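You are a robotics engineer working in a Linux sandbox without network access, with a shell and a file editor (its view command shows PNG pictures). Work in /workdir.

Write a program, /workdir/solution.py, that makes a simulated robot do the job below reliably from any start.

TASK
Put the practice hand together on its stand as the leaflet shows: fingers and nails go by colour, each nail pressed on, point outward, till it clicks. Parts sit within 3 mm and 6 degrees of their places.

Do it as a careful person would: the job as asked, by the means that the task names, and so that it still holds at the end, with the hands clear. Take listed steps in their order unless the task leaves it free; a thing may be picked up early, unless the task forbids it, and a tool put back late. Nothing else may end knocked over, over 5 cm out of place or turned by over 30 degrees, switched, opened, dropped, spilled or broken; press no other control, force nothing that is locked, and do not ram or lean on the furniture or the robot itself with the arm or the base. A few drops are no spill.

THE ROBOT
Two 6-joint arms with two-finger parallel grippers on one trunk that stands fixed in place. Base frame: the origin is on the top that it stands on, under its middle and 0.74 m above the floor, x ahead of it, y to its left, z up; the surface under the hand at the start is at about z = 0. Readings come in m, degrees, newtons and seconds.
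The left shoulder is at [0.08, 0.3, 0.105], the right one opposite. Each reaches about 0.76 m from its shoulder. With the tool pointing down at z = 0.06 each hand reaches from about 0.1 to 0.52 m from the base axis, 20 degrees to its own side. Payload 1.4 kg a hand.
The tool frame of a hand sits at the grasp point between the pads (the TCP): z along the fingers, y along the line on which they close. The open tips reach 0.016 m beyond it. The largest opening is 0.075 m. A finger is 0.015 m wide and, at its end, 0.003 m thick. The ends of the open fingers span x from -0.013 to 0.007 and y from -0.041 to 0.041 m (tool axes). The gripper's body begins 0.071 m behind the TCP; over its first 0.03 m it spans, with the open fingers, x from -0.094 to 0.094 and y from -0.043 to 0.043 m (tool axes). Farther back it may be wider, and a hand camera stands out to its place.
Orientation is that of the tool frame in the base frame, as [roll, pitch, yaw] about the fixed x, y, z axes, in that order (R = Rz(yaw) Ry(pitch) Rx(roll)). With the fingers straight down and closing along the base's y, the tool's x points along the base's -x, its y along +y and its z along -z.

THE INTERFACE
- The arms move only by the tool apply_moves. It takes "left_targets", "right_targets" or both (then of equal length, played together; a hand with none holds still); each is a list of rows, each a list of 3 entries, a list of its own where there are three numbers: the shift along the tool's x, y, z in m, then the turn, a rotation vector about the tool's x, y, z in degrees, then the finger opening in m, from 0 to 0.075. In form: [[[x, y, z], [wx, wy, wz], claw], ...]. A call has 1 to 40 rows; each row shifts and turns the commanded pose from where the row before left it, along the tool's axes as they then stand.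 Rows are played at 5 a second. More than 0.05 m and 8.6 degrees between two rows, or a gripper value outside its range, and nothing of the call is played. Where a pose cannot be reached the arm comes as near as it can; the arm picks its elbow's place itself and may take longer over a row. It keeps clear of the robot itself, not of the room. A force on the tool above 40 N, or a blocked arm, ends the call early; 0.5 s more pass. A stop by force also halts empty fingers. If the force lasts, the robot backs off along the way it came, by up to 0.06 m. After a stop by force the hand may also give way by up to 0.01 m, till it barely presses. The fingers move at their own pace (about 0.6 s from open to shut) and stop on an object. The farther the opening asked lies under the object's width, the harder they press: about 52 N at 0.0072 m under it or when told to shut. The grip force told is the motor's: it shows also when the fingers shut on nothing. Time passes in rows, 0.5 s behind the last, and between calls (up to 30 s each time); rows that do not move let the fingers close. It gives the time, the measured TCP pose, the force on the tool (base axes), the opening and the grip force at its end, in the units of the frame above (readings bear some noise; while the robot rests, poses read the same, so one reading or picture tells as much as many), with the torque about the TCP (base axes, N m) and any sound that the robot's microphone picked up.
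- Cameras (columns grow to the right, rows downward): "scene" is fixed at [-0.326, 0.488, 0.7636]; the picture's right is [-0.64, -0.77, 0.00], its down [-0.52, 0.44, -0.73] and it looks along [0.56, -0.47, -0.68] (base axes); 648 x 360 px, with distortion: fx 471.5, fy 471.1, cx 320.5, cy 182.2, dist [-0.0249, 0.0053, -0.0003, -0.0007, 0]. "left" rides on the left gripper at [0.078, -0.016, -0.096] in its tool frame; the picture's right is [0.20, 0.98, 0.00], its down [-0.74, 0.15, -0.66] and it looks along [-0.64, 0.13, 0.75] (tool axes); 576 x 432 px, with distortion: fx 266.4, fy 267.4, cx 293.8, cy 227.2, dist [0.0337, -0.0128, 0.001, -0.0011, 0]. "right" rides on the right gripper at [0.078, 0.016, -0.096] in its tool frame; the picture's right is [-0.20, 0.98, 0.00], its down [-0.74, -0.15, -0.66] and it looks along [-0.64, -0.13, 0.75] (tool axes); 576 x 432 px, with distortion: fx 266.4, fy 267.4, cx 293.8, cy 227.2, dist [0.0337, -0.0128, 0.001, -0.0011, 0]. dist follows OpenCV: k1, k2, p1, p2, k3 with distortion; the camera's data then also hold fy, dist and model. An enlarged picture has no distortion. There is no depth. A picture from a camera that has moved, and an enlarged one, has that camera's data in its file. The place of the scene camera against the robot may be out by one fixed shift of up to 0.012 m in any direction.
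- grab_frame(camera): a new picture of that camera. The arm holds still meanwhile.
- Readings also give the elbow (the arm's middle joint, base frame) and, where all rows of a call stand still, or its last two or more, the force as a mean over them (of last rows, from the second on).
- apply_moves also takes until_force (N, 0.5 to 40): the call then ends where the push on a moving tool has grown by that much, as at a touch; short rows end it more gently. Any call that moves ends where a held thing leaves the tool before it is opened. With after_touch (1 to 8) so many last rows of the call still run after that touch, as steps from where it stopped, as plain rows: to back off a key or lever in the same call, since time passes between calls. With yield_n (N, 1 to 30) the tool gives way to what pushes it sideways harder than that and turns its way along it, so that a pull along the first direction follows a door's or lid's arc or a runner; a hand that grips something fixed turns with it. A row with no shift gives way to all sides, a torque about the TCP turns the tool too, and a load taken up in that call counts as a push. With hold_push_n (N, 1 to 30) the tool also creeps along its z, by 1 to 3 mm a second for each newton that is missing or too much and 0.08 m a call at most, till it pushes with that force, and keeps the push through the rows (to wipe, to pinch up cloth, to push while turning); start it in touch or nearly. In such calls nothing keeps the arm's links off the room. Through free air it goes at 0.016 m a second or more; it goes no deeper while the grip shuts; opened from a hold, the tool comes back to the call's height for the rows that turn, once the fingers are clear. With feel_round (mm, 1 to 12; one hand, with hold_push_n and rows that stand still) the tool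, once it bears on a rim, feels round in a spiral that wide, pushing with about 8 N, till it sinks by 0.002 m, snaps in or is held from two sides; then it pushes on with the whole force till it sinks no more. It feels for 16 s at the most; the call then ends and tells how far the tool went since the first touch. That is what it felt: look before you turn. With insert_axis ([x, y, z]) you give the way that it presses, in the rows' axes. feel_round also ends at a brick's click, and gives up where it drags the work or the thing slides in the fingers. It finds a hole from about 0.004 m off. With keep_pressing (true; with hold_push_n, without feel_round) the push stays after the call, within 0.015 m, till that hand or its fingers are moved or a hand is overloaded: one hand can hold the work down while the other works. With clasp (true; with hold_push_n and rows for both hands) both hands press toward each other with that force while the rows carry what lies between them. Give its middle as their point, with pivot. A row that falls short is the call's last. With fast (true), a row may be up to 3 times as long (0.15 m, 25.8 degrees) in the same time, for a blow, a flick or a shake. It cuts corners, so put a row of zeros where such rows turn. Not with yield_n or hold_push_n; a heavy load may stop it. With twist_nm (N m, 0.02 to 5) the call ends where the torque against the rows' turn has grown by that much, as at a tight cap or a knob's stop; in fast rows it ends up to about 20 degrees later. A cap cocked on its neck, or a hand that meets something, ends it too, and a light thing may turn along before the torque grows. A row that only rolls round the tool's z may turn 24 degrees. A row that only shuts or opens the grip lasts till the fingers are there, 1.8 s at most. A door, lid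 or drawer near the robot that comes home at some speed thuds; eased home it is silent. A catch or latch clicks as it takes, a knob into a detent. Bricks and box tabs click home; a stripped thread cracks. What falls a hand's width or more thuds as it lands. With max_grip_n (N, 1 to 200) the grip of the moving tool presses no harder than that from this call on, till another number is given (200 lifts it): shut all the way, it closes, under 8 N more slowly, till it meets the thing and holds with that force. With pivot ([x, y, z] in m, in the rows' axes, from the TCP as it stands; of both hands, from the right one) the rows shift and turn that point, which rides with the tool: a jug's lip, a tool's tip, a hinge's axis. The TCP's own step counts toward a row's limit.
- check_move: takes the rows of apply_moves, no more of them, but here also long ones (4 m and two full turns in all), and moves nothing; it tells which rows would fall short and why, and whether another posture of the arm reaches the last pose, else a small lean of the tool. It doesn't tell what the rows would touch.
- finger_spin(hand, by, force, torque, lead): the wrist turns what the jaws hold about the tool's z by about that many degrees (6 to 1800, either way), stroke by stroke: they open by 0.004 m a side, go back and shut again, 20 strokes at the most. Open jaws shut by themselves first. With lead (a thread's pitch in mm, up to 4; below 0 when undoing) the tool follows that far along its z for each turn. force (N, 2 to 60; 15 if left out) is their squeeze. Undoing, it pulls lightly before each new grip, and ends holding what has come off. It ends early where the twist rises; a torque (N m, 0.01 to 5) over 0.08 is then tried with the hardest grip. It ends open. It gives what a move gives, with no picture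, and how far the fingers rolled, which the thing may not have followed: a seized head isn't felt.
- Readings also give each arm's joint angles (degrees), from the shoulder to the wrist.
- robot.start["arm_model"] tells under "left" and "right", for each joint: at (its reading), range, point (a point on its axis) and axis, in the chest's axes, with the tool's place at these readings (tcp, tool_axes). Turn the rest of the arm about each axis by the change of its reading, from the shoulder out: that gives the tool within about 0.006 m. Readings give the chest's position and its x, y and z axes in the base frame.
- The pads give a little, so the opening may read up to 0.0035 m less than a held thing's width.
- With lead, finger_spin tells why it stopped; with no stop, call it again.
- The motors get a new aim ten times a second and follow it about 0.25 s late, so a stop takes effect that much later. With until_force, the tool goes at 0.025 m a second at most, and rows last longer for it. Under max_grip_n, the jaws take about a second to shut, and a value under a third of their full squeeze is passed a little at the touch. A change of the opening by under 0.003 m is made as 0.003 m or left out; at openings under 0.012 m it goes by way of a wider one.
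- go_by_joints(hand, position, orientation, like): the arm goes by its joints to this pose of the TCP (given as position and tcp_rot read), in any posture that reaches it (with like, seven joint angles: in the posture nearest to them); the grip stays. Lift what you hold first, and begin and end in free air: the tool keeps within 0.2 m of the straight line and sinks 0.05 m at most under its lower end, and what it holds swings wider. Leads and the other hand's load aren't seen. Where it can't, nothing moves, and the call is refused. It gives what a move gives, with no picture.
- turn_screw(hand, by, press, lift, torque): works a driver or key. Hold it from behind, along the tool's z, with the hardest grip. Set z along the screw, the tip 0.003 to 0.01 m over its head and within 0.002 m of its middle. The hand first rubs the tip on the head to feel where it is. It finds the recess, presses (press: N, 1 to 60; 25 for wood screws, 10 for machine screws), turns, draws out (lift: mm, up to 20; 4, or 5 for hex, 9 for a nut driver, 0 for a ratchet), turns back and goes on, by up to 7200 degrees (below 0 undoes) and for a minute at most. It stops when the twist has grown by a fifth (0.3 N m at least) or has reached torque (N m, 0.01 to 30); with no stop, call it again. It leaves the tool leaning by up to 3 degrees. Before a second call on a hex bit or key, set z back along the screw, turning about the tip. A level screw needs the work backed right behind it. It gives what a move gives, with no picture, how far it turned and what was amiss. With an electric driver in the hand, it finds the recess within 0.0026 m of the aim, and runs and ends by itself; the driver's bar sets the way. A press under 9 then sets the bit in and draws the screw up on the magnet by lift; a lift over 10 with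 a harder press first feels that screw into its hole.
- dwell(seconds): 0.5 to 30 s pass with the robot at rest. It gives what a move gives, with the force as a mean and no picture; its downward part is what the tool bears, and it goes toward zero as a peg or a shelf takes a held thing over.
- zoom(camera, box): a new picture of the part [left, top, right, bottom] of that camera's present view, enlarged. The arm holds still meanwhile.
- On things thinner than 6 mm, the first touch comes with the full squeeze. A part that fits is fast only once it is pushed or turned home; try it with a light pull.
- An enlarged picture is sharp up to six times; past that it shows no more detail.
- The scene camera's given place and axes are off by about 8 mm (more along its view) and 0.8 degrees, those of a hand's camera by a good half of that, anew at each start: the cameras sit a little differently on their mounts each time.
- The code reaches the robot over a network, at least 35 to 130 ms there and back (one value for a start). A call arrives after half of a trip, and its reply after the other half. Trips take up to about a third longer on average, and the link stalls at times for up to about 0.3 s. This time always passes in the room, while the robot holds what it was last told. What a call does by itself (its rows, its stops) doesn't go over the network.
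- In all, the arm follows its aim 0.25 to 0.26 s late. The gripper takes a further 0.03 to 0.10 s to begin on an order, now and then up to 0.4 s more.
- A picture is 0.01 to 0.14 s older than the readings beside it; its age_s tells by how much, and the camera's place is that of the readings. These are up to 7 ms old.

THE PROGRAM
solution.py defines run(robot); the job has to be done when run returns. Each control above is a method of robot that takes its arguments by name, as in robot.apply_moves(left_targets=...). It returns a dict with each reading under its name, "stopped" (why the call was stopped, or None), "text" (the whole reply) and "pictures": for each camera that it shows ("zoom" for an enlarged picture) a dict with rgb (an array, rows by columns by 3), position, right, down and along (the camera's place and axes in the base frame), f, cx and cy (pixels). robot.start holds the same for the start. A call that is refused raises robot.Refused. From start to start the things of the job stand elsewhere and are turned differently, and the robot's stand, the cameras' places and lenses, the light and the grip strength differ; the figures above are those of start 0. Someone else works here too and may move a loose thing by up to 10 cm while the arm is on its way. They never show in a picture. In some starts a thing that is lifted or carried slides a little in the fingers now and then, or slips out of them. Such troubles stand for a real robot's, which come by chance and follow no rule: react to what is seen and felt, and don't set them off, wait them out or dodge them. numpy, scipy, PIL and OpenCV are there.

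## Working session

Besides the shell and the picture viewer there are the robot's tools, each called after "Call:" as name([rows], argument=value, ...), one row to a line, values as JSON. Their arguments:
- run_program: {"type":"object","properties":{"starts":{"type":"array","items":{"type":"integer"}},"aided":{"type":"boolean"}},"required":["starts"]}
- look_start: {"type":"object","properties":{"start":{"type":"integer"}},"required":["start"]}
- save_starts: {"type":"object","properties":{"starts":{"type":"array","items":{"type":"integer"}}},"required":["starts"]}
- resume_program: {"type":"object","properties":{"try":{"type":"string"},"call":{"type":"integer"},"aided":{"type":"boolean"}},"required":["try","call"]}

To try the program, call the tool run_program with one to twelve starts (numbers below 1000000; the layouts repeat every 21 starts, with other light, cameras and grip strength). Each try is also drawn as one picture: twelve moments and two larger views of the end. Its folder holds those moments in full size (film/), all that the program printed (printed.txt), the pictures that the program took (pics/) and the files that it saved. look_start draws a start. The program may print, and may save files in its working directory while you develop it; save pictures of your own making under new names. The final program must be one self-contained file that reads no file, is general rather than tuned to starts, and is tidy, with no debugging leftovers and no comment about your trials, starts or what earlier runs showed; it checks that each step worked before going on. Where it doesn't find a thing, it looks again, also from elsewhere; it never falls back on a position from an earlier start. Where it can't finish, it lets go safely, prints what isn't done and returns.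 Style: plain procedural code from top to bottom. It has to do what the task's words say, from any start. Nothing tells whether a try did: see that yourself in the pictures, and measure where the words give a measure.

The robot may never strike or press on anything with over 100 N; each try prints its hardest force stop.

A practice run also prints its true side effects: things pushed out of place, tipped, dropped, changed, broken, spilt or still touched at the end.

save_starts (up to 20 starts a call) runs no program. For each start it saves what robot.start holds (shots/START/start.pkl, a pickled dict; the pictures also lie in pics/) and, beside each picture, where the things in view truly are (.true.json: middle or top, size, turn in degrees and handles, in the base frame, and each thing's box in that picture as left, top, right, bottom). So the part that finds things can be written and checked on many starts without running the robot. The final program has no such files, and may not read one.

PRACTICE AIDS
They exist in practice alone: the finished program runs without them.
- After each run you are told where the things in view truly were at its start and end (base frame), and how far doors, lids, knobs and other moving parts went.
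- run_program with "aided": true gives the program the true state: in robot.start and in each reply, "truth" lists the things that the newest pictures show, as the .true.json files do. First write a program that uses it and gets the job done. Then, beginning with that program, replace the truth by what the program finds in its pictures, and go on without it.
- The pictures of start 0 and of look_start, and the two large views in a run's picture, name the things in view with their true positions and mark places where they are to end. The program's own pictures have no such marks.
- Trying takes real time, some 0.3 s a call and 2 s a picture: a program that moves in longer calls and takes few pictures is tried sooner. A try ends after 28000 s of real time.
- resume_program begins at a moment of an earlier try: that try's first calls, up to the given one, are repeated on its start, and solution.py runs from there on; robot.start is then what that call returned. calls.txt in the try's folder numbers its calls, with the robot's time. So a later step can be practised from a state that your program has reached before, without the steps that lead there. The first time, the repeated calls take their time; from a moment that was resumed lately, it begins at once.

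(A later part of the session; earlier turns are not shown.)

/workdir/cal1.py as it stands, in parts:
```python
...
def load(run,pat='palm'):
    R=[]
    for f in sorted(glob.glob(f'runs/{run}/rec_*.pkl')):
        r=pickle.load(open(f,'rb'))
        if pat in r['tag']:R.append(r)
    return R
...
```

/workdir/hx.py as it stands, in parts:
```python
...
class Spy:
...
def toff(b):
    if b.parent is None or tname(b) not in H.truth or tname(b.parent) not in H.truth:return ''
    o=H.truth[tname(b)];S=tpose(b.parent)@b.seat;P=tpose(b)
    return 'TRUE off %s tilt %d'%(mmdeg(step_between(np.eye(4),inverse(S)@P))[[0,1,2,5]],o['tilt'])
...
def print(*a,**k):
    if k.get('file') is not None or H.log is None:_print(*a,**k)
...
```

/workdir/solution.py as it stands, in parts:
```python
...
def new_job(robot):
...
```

View /workdir/v/a.png

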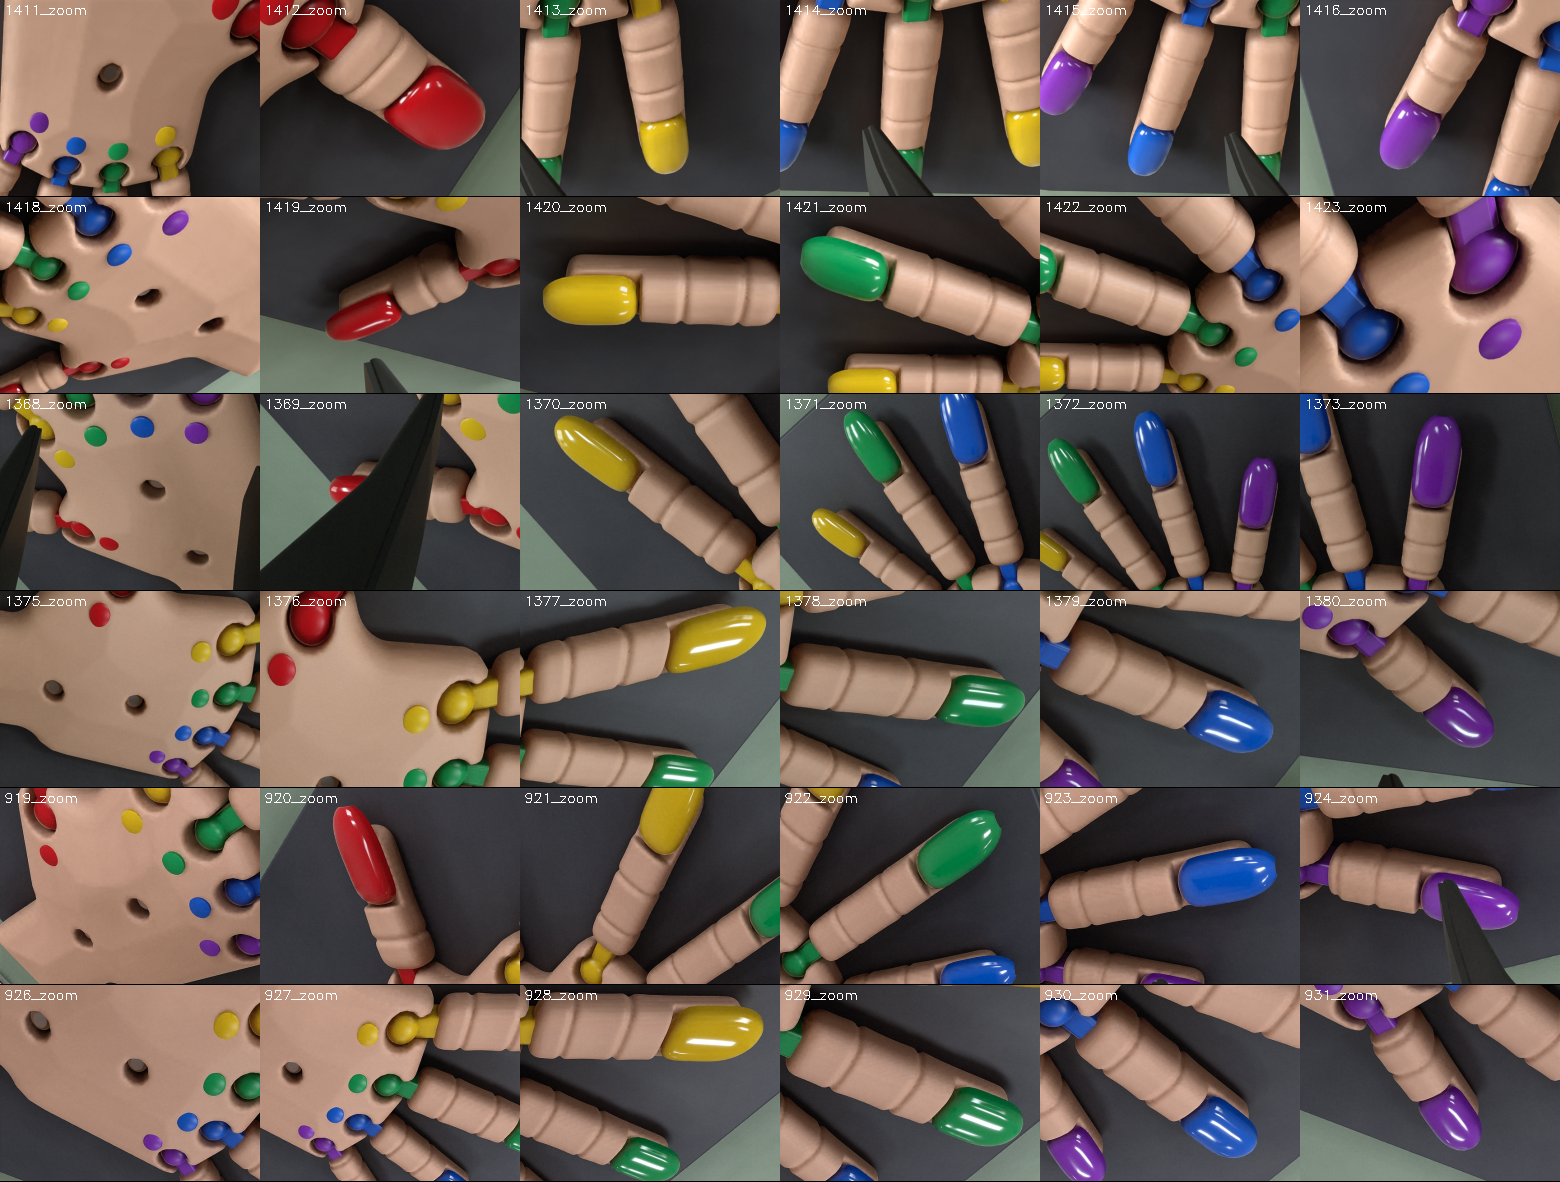

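```bash
cd /workdir && cat > sol_truth.py <<'E'
import sys
sys.path.insert(0,'/workdir')
from hx import *
def run(robot):
    r=Spy(robot)
    for c in ('scene','left','right'):r.grab_frame(camera=c)
    job=new_job(Record(start=pickle.load(open('/workdir/shots/0/start.pkl','rb'))))
    for b in job.parts:print(b.name,toff(b))
E
cat sol_dev.py; cp sol_truth.py solution.py
```

```text
import sys; sys.path.insert(0,'/workdir')
import hx,traceback
def run(robot):
    try:hx.run(hx.Spy(robot))
    except Exception:hx.say('EXC',traceback.format_exc()[-1200:])
    hx.dump();hx.say('END calls',hx.H.calls,'cpu',hx.time.process_time())
```

Call:
resume_program(try="065_start545", call=870, aided=true)

```text
start 545: the program ran to its end; ended at 1082 s after 3 calls; force stops 0; side effects: none; picture: runs/066_start545/film.png
truly, at the start (base frame, m): hand stand middle [0.323, -0.007, 0.015], turned 90.0 degrees; practice palm middle [0.327, 0.226, 0.011], turned 9.0 degrees; red ball thumb middle [0.429, -0.23, 0.008], turned 6.0 degrees; yellow ball finger middle [0.132, -0.167, 0.008], turned 166.0 degrees; green ball finger middle [0.207, -0.424, 0.008], turned -59.0 degrees; blue ball finger middle [0.126, -0.044, 0.008], turned 177.0 degrees; purple ball finger middle [0.224, -0.272, 0.008], turned 109.0 degrees; red almond nail middle [0.281, -0.179, 0.006], turned 110.0 degrees; yellow almond nail middle [0.209, -0.341, 0.006], turned 135.0 degrees; green almond nail middle [0.348, -0.144, 0.006], turned -30.0 degrees; blue almond nail middle [0.24, -0.191, 0.006], turned -75.0 degrees; purple almond nail middle [0.287, -0.246, 0.006], turned 22.0 degrees; tip holder middle [0.35, -0.272, 0.01], turned 90.0 degrees; leaflet middle [0.6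, -0.039, 0.133], turned -91.0 degrees; tall glass middle [0.69, -0.549, 0.075], turned -90.0 degrees
truly, at the end (base frame, m): hand stand middle [0.324, -0.007, 0.015], turned 90.0 degrees; practice palm middle [0.366, -0.007, 0.023], turned 89.0 degrees; red ball thumb middle [0.345, -0.067, 0.02], turned 151.0 degrees; yellow ball finger middle [0.274, -0.043, 0.02], turned 111.0 degrees; green ball finger middle [0.261, -0.01, 0.02], turned 92.0 degrees; blue ball finger middle [0.27, 0.023, 0.02], turned 76.0 degrees; purple ball finger middle [0.292, 0.049, 0.02], turned 55.0 degrees; red almond nail middle [0.333, -0.088, 0.022], turned 152.0 degrees; yellow almond nail middle [0.242, -0.056, 0.022], turned 111.0 degrees; green almond nail middle [0.222, -0.012, 0.022], turned 93.0 degrees; blue almond nail middle [0.236, 0.031, 0.022], turned 76.0 degrees; purple almond nail middle [0.27, 0.065, 0.022], turned 56.0 degrees; tip holder middle [0.35, -0.272, 0.01], turned 90.0 degrees; leaflet middle [0.6, -0.039, 0.133], turned -91.0 degrees
palm TRUE off [-1.3  0.8  0.  -1. ] tilt 0
red finger TRUE off [ 0.2  0.3 -0.5 -0.2] tilt 0
yellow finger TRUE off [ 0.2  0.3 -0.5 -0.2] tilt 0
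green finger TRUE off [-0.8  0.9 -0.5 -1.5] tilt 0
blue finger TRUE off [ 0.  -0.2 -0.5 -0.2] tilt 0
purple finger TRUE off [-2.1  0.2 -0.5 -2. ] tilt 0
red nail TRUE off [ 0.3 -0.2  0.8  1. ] tilt 1
yellow nail TRUE off [-0.7  0.   0.8  0. ] tilt 0
green nail TRUE off [-0.6 -0.2  0.8  1. ] tilt 0
blue nail TRUE off [-0.5 -0.7  0.8  0. ] tilt 0
purple nail TRUE off [ 0.5 -0.2  0.8  1. ] tilt 1
```

Call:
resume_program(try="065_start537", call=1352, aided=true)

```text
start 537: the program ran to its end; ended at 1811 s after 3 calls; force stops 0; side effects: none; picture: runs/067_start537/film.png
truly, at the start (base frame, m): hand stand middle [0.252, -0.058, 0.015], turned -101.0 degrees; practice palm middle [0.297, 0.169, 0.011], turned -118.0 degrees; red ball thumb middle [0.142, -0.277, 0.008], turned -2.0 degrees; yellow ball finger middle [0.232, -0.304, 0.008], turned 82.0 degrees; green ball finger middle [0.321, -0.567, 0.008], turned 66.0 degrees; blue ball finger middle [0.049, -0.148, 0.008], turned -4.0 degrees; purple ball finger middle [0.264, -0.36, 0.008], turned 98.0 degrees; red almond nail middle [0.304, -0.312, 0.006], turned 31.0 degrees; yellow almond nail middle [0.226, -0.429, 0.006], turned 79.0 degrees; green almond nail middle [0.371, -0.229, 0.006], turned 144.0 degrees; blue almond nail middle [0.399, -0.364, 0.005], turned 153.0 degrees; purple almond nail middle [0.375, -0.424, 0.02], turned 101.0 degrees; tip holder middle [0.369, -0.378, 0.01], turned 101.0 degrees; leaflet middle [0.609, -0.062, 0.133], turned -85.0 degrees
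truly, at the end (base frame, m): hand stand middle [0.252, -0.058, 0.015], turned -101.0 degrees; practice palm middle [0.21, -0.051, 0.023], turned -102.0 degrees; red ball thumb middle [0.241, 0.005, 0.02], turned -40.0 degrees; yellow ball finger middle [0.306, -0.032, 0.02], turned -80.0 degrees; green ball finger middle [0.313, -0.066, 0.02], turned -97.0 degrees; blue ball finger middle [0.298, -0.098, 0.02], turned -115.0 degrees; purple ball finger middle [0.272, -0.119, 0.02], turned -132.0 degrees; red almond nail middle [0.257, 0.024, 0.023], turned -40.0 degrees; yellow almond nail middle [0.34, -0.027, 0.023], turned -80.0 degrees; green almond nail middle [0.352, -0.071, 0.022], turned -96.0 degrees; blue almond nail middle [0.331, -0.113, 0.022], turned -117.0 degrees; purple almond nail middle [0.292, -0.137, 0.023], turned -133.0 degrees; tip holder middle [0.367, -0.378, 0.01], turned 101.0 degrees; leaflet middle [0.609, -0.062, 0.133], turned -85.0 degrees
palm TRUE off [-0.1  0.2  0.  -1. ] tilt 0
red finger TRUE off [-1.4  0.5 -0.5 -0.2] tilt 0
yellow finger TRUE off [-1.2 -0.7 -0.5 -0.2] tilt 0
green finger TRUE off [-1.4  0.  -0.5  0.5] tilt 0
blue finger TRUE off [-0.5 -1.  -0.5 -0.2] tilt 0
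purple finger TRUE off [-0.9 -0.5 -0.5  2. ] tilt 0
red nail TRUE off [0.  0.4 1.8 0. ] tilt 0
yellow nail TRUE off [ 1.  -0.1  1.8  0. ] tilt 1
green nail TRUE off [0.2 0.1 0.8 1. ] tilt 0
blue nail TRUE off [-0.4  0.6  0.8 -2. ] tilt 2
purple nail TRUE off [-0.  -0.5  1.8 -1. ] tilt 1
```

Call:
resume_program(try="065_start544", call=1311, aided=true)

```text
start 544: the program ran to its end; ended at 1490 s after 3 calls; force stops 0; side effects: none; picture: runs/068_start544/film.png
truly, at the start (base frame, m): hand stand middle [0.288, 0.171, 0.015], turned 88.0 degrees; practice palm middle [0.299, 0.395, 0.011], turned 114.0 degrees; red ball thumb middle [0.144, -0.15, 0.008], turned -74.0 degrees; yellow ball finger middle [0.303, -0.005, 0.008], turned -71.0 degrees; green ball finger middle [0.264, -0.318, 0.008], turned 0.0 degrees; blue ball finger middle [0.172, -0.007, 0.008], turned 72.0 degrees; purple ball finger middle [0.237, -0.184, 0.008], turned 124.0 degrees; red almond nail middle [0.266, -0.104, 0.006], turned 94.0 degrees; yellow almond nail middle [0.358, -0.319, 0.006], turned 8.0 degrees; green almond nail middle [0.343, -0.063, 0.02], turned 90.0 degrees; blue almond nail middle [0.418, -0.084, 0.006], turned -7.0 degrees; purple almond nail middle [0.245, -0.238, 0.006], turned 53.0 degrees; tip holder middle [0.347, -0.155, 0.01], turned 90.0 degrees; leaflet middle [0.598, 0.039, 0.133], turned -77.0 degrees; tall glass middle [0.69, -0.449, 0.075], turned -90.0 degrees; art brush middle [0.705, -0.435, 0.125], turned 5.0 degrees
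truly, at the end (base frame, m): hand stand middle [0.288, 0.171, 0.015], turned 88.0 degrees; practice palm middle [0.33, 0.17, 0.023], turned 88.0 degrees; red ball thumb middle [0.308, 0.11, 0.02], turned 152.0 degrees; yellow ball finger middle [0.238, 0.137, 0.02], turned 109.0 degrees; green ball finger middle [0.226, 0.171, 0.02], turned 90.0 degrees; blue ball finger middle [0.235, 0.202, 0.02], turned 75.0 degrees; purple ball finger middle [0.259, 0.228, 0.02], turned 55.0 degrees; red almond nail middle [0.296, 0.089, 0.023], turned 150.0 degrees; yellow almond nail middle [0.206, 0.126, 0.022], turned 111.0 degrees; green almond nail middle [0.187, 0.171, 0.022], turned 89.0 degrees; blue almond nail middle [0.201, 0.211, 0.022], turned 72.0 degrees; purple almond nail middle [0.237, 0.243, 0.022], turned 55.0 degrees; leaflet middle [0.598, 0.039, 0.133], turned -77.0 degrees; tip holder middle [0.346, -0.155, 0.01], turned 90.0 degrees
palm TRUE off [-0.8  0.9  0.   0. ] tilt 0
red finger TRUE off [ 0.8  0.6 -0.5  1.8] tilt 0
yellow finger TRUE off [ 0.7 -0.8 -0.5 -1.2] tilt 0
green finger TRUE off [ 0.7 -0.2 -0.5 -2.5] tilt 0
blue finger TRUE off [ 0.5 -0.6 -0.5 -0.2] tilt 0
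purple finger TRUE off [ 0.1 -1.1 -0.5 -1. ] tilt 0
red nail TRUE off [ 0.7 -0.2  1.8 -2. ] tilt 1
yellow nail TRUE off [ 0.  -0.7  0.8  2. ] tilt 2
green nail TRUE off [ 0.  -0.2  0.8 -1. ] tilt 0
blue nail TRUE off [-0.1 -0.5  0.8 -3. ] tilt 0
purple nail TRUE off [-0.3 -0.8  0.8  0. ] tilt 0
```

```bash
cd /workdir && cp release_7.py solution.py
```

```text
(no output)
```

```bash
cd /workdir && cp sol_dev.py solution.py && cat st.sh
```

```text
#!/bin/bash
# st.sh run : setbacks and outcome per start
for d in runs/$1_start*; do echo "== ${d##*start} $(grep -a 'END calls' $d/log.txt | cut -c1-30)"; grep -a "SETBACK\|FAILED\|EXC" $d/log.txt | sed 's/^\[[0-9]*\] //; s/ TRUE.*//; s/SETBACK //; s/the //g' | cut -c1-60 | sort | uniq -c | sort -rn | awk '{$1=$1; printf "%s; ", $0}'; echo; grep -a "review.*nail" $d/log.txt | grep -a TRUE | awk '{c=$3; t[c]=$NF} END{for(k in t)printf "%s t%s ",k,t[k]; print ""}'; done
```

Call:
run_program(starts=[549,550,551,552,553,554,555,556,559,560,561,562], aided=true)

```text
start 549: the program ran to its end; ended at 1197 s after 998 calls; force stops 0; side effects: none; picture: runs/069_start549/film.png
truly, at the start (base frame, m): hand stand middle [0.34, -0.091, 0.015], turned 91.0 degrees; practice palm middle [0.126, 0.129, 0.011], turned -6.0 degrees; red ball thumb middle [0.333, -0.534, 0.008], turned 134.0 degrees; yellow ball finger middle [0.261, -0.27, 0.008], turned 26.0 degrees; green ball finger middle [0.157, -0.534, 0.008], turned -19.0 degrees; blue ball finger middle [0.169, -0.258, 0.008], turned 102.0 degrees; purple ball finger middle [0.244, -0.429, 0.008], turned 14.0 degrees; red almond nail middle [0.472, -0.32, 0.006], turned 30.0 degrees; yellow almond nail middle [0.461, -0.372, 0.006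], turned -22.0 degrees; green almond nail middle [0.487, -0.264, 0.006], turned 7.0 degrees; blue almond nail middle [0.248, -0.348, 0.006], turned -155.0 degrees; purple almond nail middle [0.295, -0.445, 0.006], turned 51.0 degrees; tip holder middle [0.347, -0.355, 0.01], turned 90.0 degrees; leaflet middle [0.609, 0.003, 0.133], turned -89.0 degrees
truly, at the end (base frame, m): hand stand middle [0.34, -0.091, 0.015], turned 91.0 degrees; practice palm middle [0.382, -0.09, 0.023], turned 90.0 degrees; red ball thumb middle [0.363, -0.15, 0.02], turned 153.0 degrees; yellow ball finger middle [0.292, -0.128, 0.02], turned 112.0 degrees; green ball finger middle [0.279, -0.096, 0.02], turned 95.0 degrees; blue ball finger middle [0.286, -0.062, 0.02], turned 76.0 degrees; purple ball finger middle [0.309, -0.035, 0.02], turned 57.0 degrees; red almond nail middle [0.352, -0.172, 0.023], turned 150.0 degrees; yellow almond nail middle [0.26, -0.141, 0.022], turned 111.0 degrees; green almond nail middle [0.24, -0.099, 0.022], turned 94.0 degrees; blue almond nail middle [0.252, -0.053, 0.022], turned 76.0 degrees; purple almond nail middle [0.286, -0.021, 0.022], turned 60.0 degrees; tip holder middle [0.347, -0.355, 0.01], turned 90.0 degrees

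start 550: the program ran to its end; ended at 2351 s after 1684 calls; force stops 0; side effects: none; picture: runs/069_start550/film.png
truly, at the start (base frame, m): hand stand middle [0.511, 0.015, 0.015], turned 4.0 degrees; practice palm middle [0.752, 0.102, 0.011], turned -128.0 degrees; red ball thumb middle [0.159, -0.105, 0.008], turned 89.0 degrees; yellow ball finger middle [0.281, 0.048, 0.008], turned -6.0 degrees; green ball finger middle [0.081, 0.156, 0.008], turned 78.0 degrees; blue ball finger middle [0.346, 0.066, 0.008], turned 9.0 degrees; purple ball finger middle [0.198, 0.046, 0.008], turned -91.0 degrees; red almond nail middle [0.275, -0.052, 0.012], turned -36.0 degrees; yellow almond nail middle [0.09, 0.078, 0.006], turned 5.0 degrees; green almond nail middle [0.326, -0.104, 0.006], turned 92.0 degrees; blue almond nail middle [0.229, -0.143, 0.006], turned 173.0 degrees; purple almond nail middle [0.136, 0.026, 0.006], turned 14.0 degrees; leaflet middle [0.552, -0.259, 0.133], turned -176.0 degrees; tip holder middle [0.245, -0.047, 0.01], turned 0.0 degrees; tall glass middle [-0.049, -0.39, 0.075], turned 180.0 degrees
truly, at the end (base frame, m): hand stand middle [0.511, 0.014, 0.015], turned 4.0 degrees; practice palm middle [0.515, -0.028, 0.023], turned 6.0 degrees; red ball thumb middle [0.452, -0.014, 0.02], turned 67.0 degrees; yellow ball finger middle [0.469, 0.059, 0.02], turned 28.0 degrees; green ball finger middle [0.501, 0.075, 0.02], turned 9.0 degrees; blue ball finger middle [0.534, 0.071, 0.02], turned -8.0 degrees; purple ball finger middle [0.563, 0.051, 0.02], turned -28.0 degrees; red almond nail middle [0.43, -0.004, 0.023], turned 66.0 degrees; yellow almond nail middle [0.452, 0.089, 0.023],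 turned 28.0 degrees; green almond nail middle [0.494, 0.113, 0.023], turned 11.0 degrees; blue almond nail middle [0.538, 0.106, 0.023], turned -8.0 degrees; purple almond nail middle [0.576, 0.075, 0.022], turned -27.0 degrees; leaflet middle [0.552, -0.259, 0.133], turned -176.0 degrees

start 551: the program ran to its end; ended at 1378 s after 1082 calls; force stops 0; side effects: none; picture: runs/069_start551/film.png
truly, at the start (base frame, m): hand stand middle [0.291, 0.148, 0.015], turned -94.0 degrees; practice palm middle [0.331, 0.398, 0.011], turned -25.0 degrees; red ball thumb middle [0.127, -0.064, 0.008], turned 8.0 degrees; yellow ball finger middle [0.125, -0.002, 0.008], turned 89.0 degrees; green ball finger middle [0.24, -0.364, 0.008], turned -67.0 degrees; blue ball finger middle [0.234, -0.008, 0.008], turned 104.0 degrees; purple ball finger middle [0.055, -0.113, 0.008], turned 59.0 degrees; red almond nail middle [0.307, -0.125, 0.006], turned -9.0 degrees; yellow almond nail middle [0.437, -0.271, 0.006], turned 164.0 degrees; green almond nail middle [0.245, -0.108, 0.006], turned -126.0 degrees; blue almond nail middle [0.375, -0.093, 0.011], turned 108.0 degrees; purple almond nail middle [0.159, -0.163, 0.006], turned -148.0 degrees; tip holder middle [0.37, -0.108, 0.01], turned 82.0 degrees; leaflet middle [0.56, 0.117, 0.133], turned -84.0 degrees; tall glass middle [0.64, -0.449, 0.075], turned -90.0 degrees; art brush middle [0.655, -0.435, 0.125], turned 5.0 degrees
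truly, at the end (base frame, m): hand stand middle [0.291, 0.148, 0.015], turned -94.0 degrees; practice palm middle [0.249, 0.15, 0.023], turned -94.0 degrees; red ball thumb middle [0.272, 0.209, 0.02], turned -31.0 degrees; yellow ball finger middle [0.342, 0.182, 0.02], turned -71.0 degrees; green ball finger middle [0.354, 0.149, 0.02], turned -89.0 degrees; blue ball finger middle [0.344, 0.116, 0.02], turned -106.0 degrees; purple ball finger middle [0.319, 0.09, 0.02], turned -127.0 degrees; red almond nail middle [0.285, 0.23, 0.023], turned -32.0 degrees; yellow almond nail middle [0.375, 0.193, 0.023], turned -70.0 degrees; green almond nail middle [0.392, 0.15, 0.023], turned -88.0 degrees; blue almond nail middle [0.378, 0.107, 0.023], turned -105.0 degrees; purple almond nail middle [0.341, 0.073, 0.023], turned -126.0 degrees

start 552: the program ran to its end; ended at 1307 s after 1004 calls; force stops 0; side effects: none; picture: runs/069_start552/film.png
truly, at the start (base frame, m): hand stand middle [0.498, -0.061, 0.015], turned 1.0 degrees; practice palm middle [0.736, -0.002, 0.011], turned 46.0 degrees; red ball thumb middle [0.15, -0.21, 0.008], turned 40.0 degrees; yellow ball finger middle [0.384, 0.168, 0.008], turned 20.0 degrees; green ball finger middle [0.164, 0.081, 0.008], turned -179.0 degrees; blue ball finger middle [0.36, 0.056, 0.008], turned 3.0 degrees; purple ball finger middle [0.276, 0.128, 0.008], turned 83.0 degrees; red almond nail middle [0.291, -0.043, 0.02], turned 0.0 degrees; yellow almond nail middle [0.086, 0.0, 0.006], turned 163.0 degrees; green almond nail middle [0.316, -0.125, 0.006], turned -169.0 degrees; blue almond nail middle [0.245, -0.043, 0.02], turned 0.0 degrees; purple almond nail middle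 [0.277, 0.057, 0.006], turned 119.0 degrees; leaflet middle [0.455, -0.334, 0.133], turned -173.0 degrees; tip holder middle [0.245, -0.047, 0.01], turned 0.0 degrees
truly, at the end (base frame, m): hand stand middle [0.498, -0.061, 0.015], turned 1.0 degrees; practice palm middle [0.499, -0.104, 0.023], turned 1.0 degrees; red ball thumb middle [0.438, -0.085, 0.02], turned 63.0 degrees; yellow ball finger middle [0.461, -0.013, 0.02], turned 22.0 degrees; green ball finger middle [0.493, 0.0, 0.02], turned 4.0 degrees; blue ball finger middle [0.525, -0.007, 0.02], turned -13.0 degrees; purple ball finger middle [0.552, -0.028, 0.02], turned -31.0 degrees; red almond nail middle [0.416, -0.074, 0.023], turned 62.0 degrees; yellow almond nail middle [0.448, 0.019, 0.022], turned 22.0 degrees; green almond nail middle [0.49, 0.038, 0.022], turned 6.0 degrees; blue almond nail middle [0.533, 0.027, 0.022], turned -13.0 degrees; purple almond nail middle [0.566, -0.005, 0.023], turned -31.0 degrees; leaflet middle [0.455, -0.334, 0.133], turned -173.0 degrees

start 553: the program ran to its end; ended at 2316 s after 1683 calls; force stops 1, the hardest at 40 N; side effects: none; picture: runs/069_start553/film.png
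truly, at the start (base frame, m): hand stand middle [0.48, -0.054, 0.015], turned -1.0 degrees; practice palm middle [0.72, -0.03, 0.011], turned -162.0 degrees; red ball thumb middle [0.04, 0.078, 0.008], turned 95.0 degrees; yellow ball finger middle [0.289, 0.07, 0.008], turned 0.0 degrees; green ball finger middle [0.142, 0.179, 0.008], turned -53.0 degrees; blue ball finger middle [0.369, 0.141, 0.008], turned 115.0 degrees; purple ball finger middle [0.21, 0.059, 0.008], turned 169.0 degrees; red almond nail middle [0.293, 0.142, 0.006], turned -117.0 degrees; yellow almond nail middle [0.156, 0.01, 0.006], turned 57.0 degrees; green almond nail middle [0.339, 0.041, 0.006], turned -22.0 degrees; blue almond nail middle [0.238, -0.005, 0.006], turned 26.0 degrees; purple almond nail middle [0.174, -0.036, 0.005], turned -72.0 degrees; leaflet middle [0.59, -0.332, 0.133], turned 172.0 degrees; tip holder middle [0.217, -0.074, 0.01], turned -7.0 degrees
truly, at the end (base frame, m): hand stand middle [0.48, -0.054, 0.015], turned -1.0 degrees; practice palm middle [0.48, -0.097, 0.023], turned -1.0 degrees; red ball thumb middle [0.42, -0.075, 0.02], turned 60.0 degrees; yellow ball finger middle [0.445, -0.005, 0.02], turned 21.0 degrees; green ball finger middle [0.478, 0.007, 0.02], turned 3.0 degrees; blue ball finger middle [0.51, -0.001, 0.02], turned -13.0 degrees; purple ball finger middle [0.536, -0.024, 0.02], turned -33.0 degrees; red almond nail middle [0.399, -0.063, 0.022], turned 60.0 degrees; yellow almond nail middle [0.433, 0.027, 0.023], turned 21.0 degrees; green almond nail middle [0.476, 0.046, 0.022], turned 2.0 degrees; blue almond nail middle [0.518, 0.033, 0.022], turned -12.0 degrees; purple almond nail middle [0.551, -0.001, 0.023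], turned -33.0 degrees; leaflet middle [0.59, -0.332, 0.133], turned 172.0 degrees

start 554: the program ran to its end; ended at 1334 s after 899 calls; force stops 0; side effects: none; picture: runs/069_start554/film.png
truly, at the start (base frame, m): hand stand middle [0.348, 0.148, 0.015], turned 83.0 degrees; practice palm middle [0.224, 0.454, 0.011], turned 153.0 degrees; red ball thumb middle [0.23, -0.118, 0.008], turned 44.0 degrees; yellow ball finger middle [0.251, -0.046, 0.008], turned -72.0 degrees; green ball finger middle [0.144, -0.245, 0.008], turned 21.0 degrees; blue ball finger middle [0.081, -0.02, 0.008], turned 10.0 degrees; purple ball finger middle [0.173, -0.039, 0.008], turned -173.0 degrees; red almond nail middle [0.381, -0.062, 0.006], turned -88.0 degrees; yellow almond nail middle [0.454, -0.121, 0.006], turned -83.0 degrees; green almond nail middle [0.343, -0.013, 0.02], turned 90.0 degrees; blue almond nail middle [0.32, -0.158, 0.006], turned -103.0 degrees; purple almond nail middle [0.524, -0.086, 0.006], turned -152.0 degrees; leaflet middle [0.629, 0.271, 0.133], turned -85.0 degrees; tip holder middle [0.347, -0.105, 0.01], turned 90.0 degrees; tall glass middle [0.69, -0.399, 0.075], turned -90.0 degrees; art brush middle [0.705, -0.385, 0.125], turned 5.0 degrees
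truly, at the end (base frame, m): hand stand middle [0.348, 0.148, 0.015], turned 83.0 degrees; practice palm middle [0.391, 0.143, 0.023], turned 82.0 degrees; red ball thumb middle [0.361, 0.086, 0.02], turned 143.0 degrees; yellow ball finger middle [0.296, 0.119, 0.02], turned 105.0 degrees; green ball finger middle [0.287, 0.152, 0.02], turned 87.0 degrees; blue ball finger middle [0.299, 0.185, 0.02], turned 69.0 degrees; purple ball finger middle [0.325, 0.208, 0.02], turned 49.0 degrees; red almond nail middle [0.346, 0.067, 0.023], turned 142.0 degrees; yellow almond nail middle [0.263, 0.11, 0.023], turned 104.0 degrees; green almond nail middle [0.249, 0.155, 0.023], turned 86.0 degrees; blue almond nail middle [0.266, 0.197, 0.023], turned 70.0 degrees; purple almond nail middle [0.304, 0.226, 0.023], turned 50.0 degrees

start 555: the program ran to its end; ended at 1335 s after 974 calls; force stops 0; side effects: none; picture: runs/069_start555/film.png
truly, at the start (base frame, m): hand stand middle [0.376, 0.197, 0.015], turned 40.0 degrees; practice palm middle [0.533, 0.365, 0.011], turned -67.0 degrees; red ball thumb middle [0.08, -0.123, 0.008], turned -158.0 degrees; yellow ball finger middle [0.164, 0.122, 0.008], turned 44.0 degrees; green ball finger middle [-0.026, 0.116, 0.008], turned -40.0 degrees; blue ball finger middle [0.189, 0.165, 0.008], turned 42.0 degrees; purple ball finger middle [0.138, 0.042, 0.008], turned 50.0 degrees; red almond nail middle [0.342, 0.009, 0.006], turned 21.0 degrees; yellow almond nail middle [0.081, -0.021, 0.006], turned 156.0 degrees; green almond nail middle [0.217, 0.058, 0.006], turned -174.0 degrees; blue almond nail middle [0.313, -0.044, 0.006], turned 12.0 degrees; purple almond nail middle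 [0.346, -0.078, 0.006], turned 20.0 degrees; art brush middle [0.262, -0.452, 0.125], turned -40.0 degrees; art brush middle [0.259, -0.465, 0.126], turned -37.0 degrees; tall glass middle [0.242, -0.452, 0.075], turned -135.0 degrees; art brush middle [0.232, -0.47, 0.126], turned -117.0 degrees
truly, at the end (base frame, m): hand stand middle [0.376, 0.197, 0.015], turned 40.0 degrees; practice palm middle [0.404, 0.165, 0.023], turned 40.0 degrees; red ball thumb middle [0.344, 0.141, 0.02], turned 103.0 degrees; green ball finger middle [0.333, 0.242, 0.02], turned 43.0 degrees; blue ball finger middle [0.364, 0.258, 0.02], turned 26.0 degrees; purple ball finger middle [0.398, 0.258, 0.02], turned 8.0 degrees; red almond nail middle [0.321, 0.136, 0.023], turned 102.0 degrees; yellow almond nail middle [0.286, 0.226, 0.022], turned 63.0 degrees; green almond nail middle [0.307, 0.27, 0.023], turned 45.0 degrees; blue almond nail middle [0.349, 0.289, 0.023], turned 26.0 degrees; purple almond nail middle [0.395, 0.284, 0.023], turned 8.0 degrees; art brush middle [0.262, -0.452, 0.125], turned -40.0 degrees; art brush middle [0.259, -0.465, 0.126], turned -37.0 degrees; art brush middle [0.232, -0.47, 0.126], turned -117.0 degrees; tall glass middle [0.242, -0.452, 0.075], turned -135.0 degrees

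start 556: the program ran to its end; ended at 1352 s after 1084 calls; force stops 0; side effects: none; picture: runs/069_start556/film.png
truly, at the start (base frame, m): hand stand middle [0.372, 0.131, 0.015], turned -84.0 degrees; practice palm middle [0.337, 0.381, 0.011], turned -68.0 degrees; red ball thumb middle [0.361, -0.351, 0.008], turned 87.0 degrees; yellow ball finger middle [0.219, -0.109, 0.008], turned 92.0 degrees; green ball finger middle [0.029, -0.118, 0.008], turned 86.0 degrees; blue ball finger middle [0.196, -0.04, 0.008], turned 73.0 degrees; purple ball finger middle [0.26, -0.203, 0.008], turned -53.0 degrees; red almond nail middle [0.266, -0.057, 0.006], turned -5.0 degrees; green almond nail middle [0.439, -0.093, 0.006], turned 3.0 degrees; blue almond nail middle [0.399, -0.112, 0.006], turned -177.0 degrees; purple almond nail middle [0.343, -0.201, 0.02], turned 90.0 degrees; tip holder middle [0.347, -0.155, 0.01], turned 90.0 degrees; leaflet middle [0.654, 0.165, 0.133], turned -90.0 degrees; tall glass middle [0.69, -0.449, 0.075], turned -90.0 degrees; art brush middle [0.705, -0.435, 0.125], turned 5.0 degrees; art brush middle [0.697, -0.468, 0.126], turned -72.0 degrees
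truly, at the end (base frame, m): hand stand middle [0.372, 0.131, 0.015], turned -84.0 degrees; practice palm middle [0.33, 0.126, 0.023], turned -84.0 degrees; red ball thumb middle [0.343, 0.188, 0.02], turned -22.0 degrees; yellow ball finger middle [0.416, 0.173, 0.02], turned -62.0 degrees; green ball finger middle [0.432, 0.143, 0.02], turned -78.0 degrees; blue ball finger middle [0.43, 0.109, 0.02], turned -96.0 degrees; purple ball finger middle [0.41, 0.079, 0.02], turned -116.0 degrees; red almond nail middle [0.352, 0.21, 0.022], turned -22.0 degrees; yellow almond nail middle [0.447, 0.189, 0.023], turned -61.0 degrees; green almond nail middle [0.47, 0.151, 0.023], turned -78.0 degrees; blue almond nail middle [0.465, 0.106, 0.022], turned -94.0 degrees; purple almond nail middle [0.434, 0.067, 0.022], turned -115.0 degrees

start 559: the program ran to its end; ended at 1336 s after 1178 calls; force stops 0; side effects: none; picture: runs/069_start559/film.png
truly, at the start (base frame, m): hand stand middle [0.364, -0.204, 0.015], turned 133.0 degrees; practice palm middle [0.218, 0.024, 0.011], turned 67.0 degrees; red ball thumb middle [0.679, -0.539, 0.008], turned 129.0 degrees; yellow ball finger middle [0.395, -0.441, 0.008], turned 111.0 degrees; green ball finger middle [0.569, -0.578, 0.008], turned -88.0 degrees; blue ball finger middle [0.271, -0.399, 0.008], turned 113.0 degrees; purple ball finger middle [0.464, -0.508, 0.008], turned -136.0 degrees; red almond nail middle [0.469, -0.395, 0.006], turned -51.0 degrees; yellow almond nail middle [0.616, -0.529, 0.006], turned -162.0 degrees; green almond nail middle [0.541, -0.232, 0.006], turned -8.0 degrees; blue almond nail middle [0.494, -0.454, 0.006], turned 35.0 degrees; purple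 almond nail middle [0.547, -0.431, 0.006], turned 168.0 degrees; leaflet middle [0.484, 0.039, 0.133], turned -46.0 degrees
truly, at the end (base frame, m): hand stand middle [0.364, -0.203, 0.015], turned 133.0 degrees; practice palm middle [0.394, -0.174, 0.023], turned 132.0 degrees; red ball thumb middle [0.421, -0.232, 0.02], turned -164.0 degrees; yellow ball finger middle [0.352, -0.263, 0.02], turned 155.0 degrees; green ball finger middle [0.321, -0.247, 0.02], turned 135.0 degrees; blue ball finger middle [0.304, -0.219, 0.02], turned 119.0 degrees; purple ball finger middle [0.303, -0.183, 0.02], turned 99.0 degrees; red almond nail middle [0.427, -0.255, 0.023], turned -166.0 degrees; yellow almond nail middle [0.337, -0.294, 0.022], turned 153.0 degrees; green almond nail middle [0.293, -0.275, 0.023], turned 137.0 degrees; blue almond nail middle [0.273, -0.236, 0.022], turned 119.0 degrees; purple almond nail middle [0.276, -0.187, 0.022], turned 100.0 degrees

start 560: the program ran to its end; ended at 1451 s after 1180 calls; force stops 0; side effects: none; picture: runs/069_start560/film.png
truly, at the start (base frame, m): hand stand middle [0.493, -0.023, 0.015], turned 0.0 degrees; practice palm middle [0.749, 0.09, 0.011], turned -125.0 degrees; red ball thumb middle [0.299, 0.193, 0.008], turned -104.0 degrees; yellow ball finger middle [0.285, 0.077, 0.008], turned -11.0 degrees; green ball finger middle [0.098, 0.055, 0.008], turned -92.0 degrees; blue ball finger middle [0.465, 0.18, 0.008], turned 4.0 degrees; purple ball finger middle [0.353, 0.062, 0.008], turned 174.0 degrees; red almond nail middle [0.344, -0.116, 0.006], turned 39.0 degrees; green almond nail middle [0.373, -0.039, 0.006], turned 23.0 degrees; blue almond nail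 middle [0.234, 0.049, 0.006], turned -94.0 degrees; purple almond nail middle [0.168, -0.139, 0.006], turned -123.0 degrees; leaflet middle [0.536, -0.321, 0.133], turned -170.0 degrees; tip holder middle [0.245, -0.047, 0.01], turned 0.0 degrees
truly, at the end (base frame, m): hand stand middle [0.493, -0.024, 0.015], turned 0.0 degrees; practice palm middle [0.493, -0.066, 0.023], turned 1.0 degrees; red ball thumb middle [0.433, -0.047, 0.02], turned 61.0 degrees; yellow ball finger middle [0.453, 0.024, 0.02], turned 25.0 degrees; green ball finger middle [0.487, 0.038, 0.02], turned 3.0 degrees; blue ball finger middle [0.518, 0.031, 0.02], turned -10.0 degrees; purple ball finger middle [0.547, 0.009, 0.02], turned -31.0 degrees; red almond nail middle [0.412, -0.035, 0.022], turned 61.0 degrees; yellow almond nail middle [0.439, 0.055, 0.022], turned 25.0 degrees; green almond nail middle [0.485, 0.077, 0.022], turned 3.0 degrees; blue almond nail middle [0.525, 0.066, 0.023], turned -10.0 degrees; purple almond nail middle [0.561, 0.033, 0.023], turned -30.0 degrees; leaflet middle [0.536, -0.321, 0.133], turned -170.0 degrees

start 561: the program ran to its end; ended at 1605 s after 1268 calls; force stops 1, the hardest at 40 N; side effects: none; picture: runs/069_start561/film.png
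truly, at the start (base frame, m): hand stand middle [0.488, -0.037, 0.015], turned 5.0 degrees; practice palm middle [0.753, 0.042, 0.011], turned 115.0 degrees; red ball thumb middle [0.231, -0.161, 0.008], turned -89.0 degrees; yellow ball finger middle [0.317, 0.17, 0.008], turned 21.0 degrees; green ball finger middle [0.202, 0.166, 0.008], turned 75.0 degrees; blue ball finger middle [0.375, 0.158, 0.008], turned -13.0 degrees; purple ball finger middle [0.197, 0.032, 0.008], turned 32.0 degrees; red almond nail middle [0.321, -0.154, 0.006], turned 138.0 degrees; yellow almond nail middle [0.257, 0.083, 0.006], turned -43.0 degrees; green almond nail middle [0.33, -0.009, 0.006], turned -147.0 degrees; blue almond nail middle [0.247, -0.113, 0.006], turned -116.0 degrees; purple almond nail middle [0.148, -0.178, 0.006], turned -81.0 degrees; leaflet middle [0.513, -0.322, 0.133], turned -176.0 degrees; tip holder middle [0.245, -0.047, 0.01], turned 0.0 degrees
truly, at the end (base frame, m): hand stand middle [0.488, -0.038, 0.015], turned 5.0 degrees; practice palm middle [0.492, -0.08, 0.023], turned 5.0 degrees; red ball thumb middle [0.429, -0.065, 0.02], turned 67.0 degrees; yellow ball finger middle [0.446, 0.008, 0.02], turned 27.0 degrees; green ball finger middle [0.477, 0.023, 0.02], turned 10.0 degrees; blue ball finger middle [0.512, 0.018, 0.02], turned -9.0 degrees; purple ball finger middle [0.54, -0.001, 0.02], turned -26.0 degrees; red almond nail middle [0.407, -0.056, 0.022], turned 69.0 degrees; yellow almond nail middle [0.431, 0.038, 0.022], turned 27.0 degrees; green almond nail middle [0.471, 0.061, 0.023], turned 10.0 degrees; blue almond nail middle [0.517, 0.053, 0.022], turned -8.0 degrees; purple almond nail middle [0.552, 0.023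, 0.023], turned -27.0 degrees; leaflet middle [0.513, -0.322, 0.133], turned -176.0 degrees

start 562: the program ran to its end; ended at 1730 s after 1541 calls; force stops 0; side effects: none; picture: runs/069_start562/film.png
truly, at the start (base frame, m): hand stand middle [0.492, -0.023, 0.015], turned 1.0 degrees; practice palm middle [0.749, -0.074, 0.011], turned -65.0 degrees; red ball thumb middle [0.113, 0.144, 0.008], turned -121.0 degrees; yellow ball finger middle [0.371, 0.189, 0.008], turned 17.0 degrees; green ball finger middle [0.114, 0.04, 0.008], turned 5.0 degrees; blue ball finger middle [0.338, 0.082, 0.008], turned -1.0 degrees; purple ball finger middle [0.208, 0.083, 0.008], turned 113.0 degrees; red almond nail middle [0.322, -0.136, 0.006], turned -23.0 degrees; yellow almond nail middle [0.2, -0.092, 0.006], turned 28.0 degrees; green almond nail middle [0.424, 0.148, 0.006], turned 11.0 degrees; blue almond nail middle [0.248, -0.123, 0.006], turned -18.0 degrees; purple almond nail middle [0.223, 0.152, 0.006], turned -30.0 degrees; leaflet middle [0.517, -0.346, 0.133], turned -174.0 degrees; tip holder middle [0.245, -0.047, 0.01], turned 0.0 degrees
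truly, at the end (base frame, m): hand stand middle [0.492, -0.023, 0.015], turned 1.0 degrees; practice palm middle [0.494, -0.066, 0.023], turned 1.0 degrees; red ball thumb middle [0.432, -0.047, 0.02], turned 65.0 degrees; yellow ball finger middle [0.454, 0.025, 0.02], turned 24.0 degrees; green ball finger middle [0.486, 0.038, 0.02], turned 5.0 degrees; blue ball finger middle [0.521, 0.032, 0.02], turned -13.0 degrees; purple ball finger middle [0.547, 0.01, 0.02], turned -30.0 degrees; red almond nail middle [0.41, -0.037, 0.022], turned 64.0 degrees; yellow almond nail middle [0.44, 0.056, 0.023], turned 24.0 degrees; green almond nail middle [0.483, 0.077, 0.022], turned 5.0 degrees; blue almond nail middle [0.529, 0.066, 0.023], turned -13.0 degrees; purple almond nail middle [0.561, 0.033, 0.021], turned -31.0 degrees; leaflet middle [0.517, -0.346, 0.133], turned -174.0 degrees
```

```bash
cd /workdir && cp release_7.py solution.py && ./st.sh 069
```

```text
== 549 [1197] END calls 998 cpu 135.0
2 something is in way of right hand; 
purple t1 red t1 yellow t1 blue t1 green t0 
== 550 [2351] END calls 1684 cpu 377.
14 something is in way of right hand; 13 something is in way of left hand; 4 right arm stopped short; 1 red nail is not where it was; 1 left arm was held up; 1 left arm finds no free way; 1 jaws missed green finger; 
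purple t2 red t3 yellow t2 blue t1 green t2 
== 551 [1378] END calls 1082 cpu 171.
1 green finger is not where it was; 
purple t1 red t5 yellow t0 blue t1 green t24 
== 552 [1307] END calls 1004 cpu 162.
1 yellow finger is not where it was; 1 green nail has shifted in jaws; 
purple t4 red t5 yellow t1 blue t2 green t2 
== 553 [2316] END calls 1683 cpu 276.
3 right arm stopped short; 1 right arm cannot reach; 1 jaws stand on palm; 1 jaws missed green nail; 1 green nail slipped out of jaws; 1 green nail is not where it was; 
purple t0 red t1 yellow t1 blue t0 green t0 
== 554 [1334] END calls 899 cpu 164.0
1 purple nail slipped out of jaws; 
purple t2 red t1 yellow t1 blue t3 green t1 
== 555 [1335] END calls 974 cpu 191.0
3 left arm finds no free way; 2 palm slipped out of jaws; 1 jaws missed red finger; 
purple t1 red t3 yellow t0 blue t1 green t1 
== 556 [1352] END calls 1084 cpu 148.
2 blue finger is not where it was; 1 jaws missed blue nail; 
purple t1 red t1 yellow t2 blue t1 green t5 
== 559 [1336] END calls 1178 cpu 144.
2 something is in way of right hand; 1 purple finger slipped out of jaws; 
purple t1 red t1 yellow t0 blue t2 green t2 
== 560 [1451] END calls 1180 cpu 153.
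1 something is in way of right hand; 
purple t0 red t0 yellow t2 blue t5 green t1 
== 561 [1604] END calls 1268 cpu 256.
1 something is in way of right hand; 1 palm slipped out of jaws; 1 left arm stopped short; 1 jaws stand on palm; 1 jaws missed blue finger; 1 green nail is not where it was; 1 green nail has shifted in jaws; 
purple t3 red t0 yellow t2 blue t0 green t1 
== 562 [1730] END calls 1541 cpu 165.
2 something is in way of right hand; 1 something is in way of left hand; 1 palm did not go in; 1 jaws missed purple nail; 
purple t0 red t0 yellow t3 blue t2 green t0 
```

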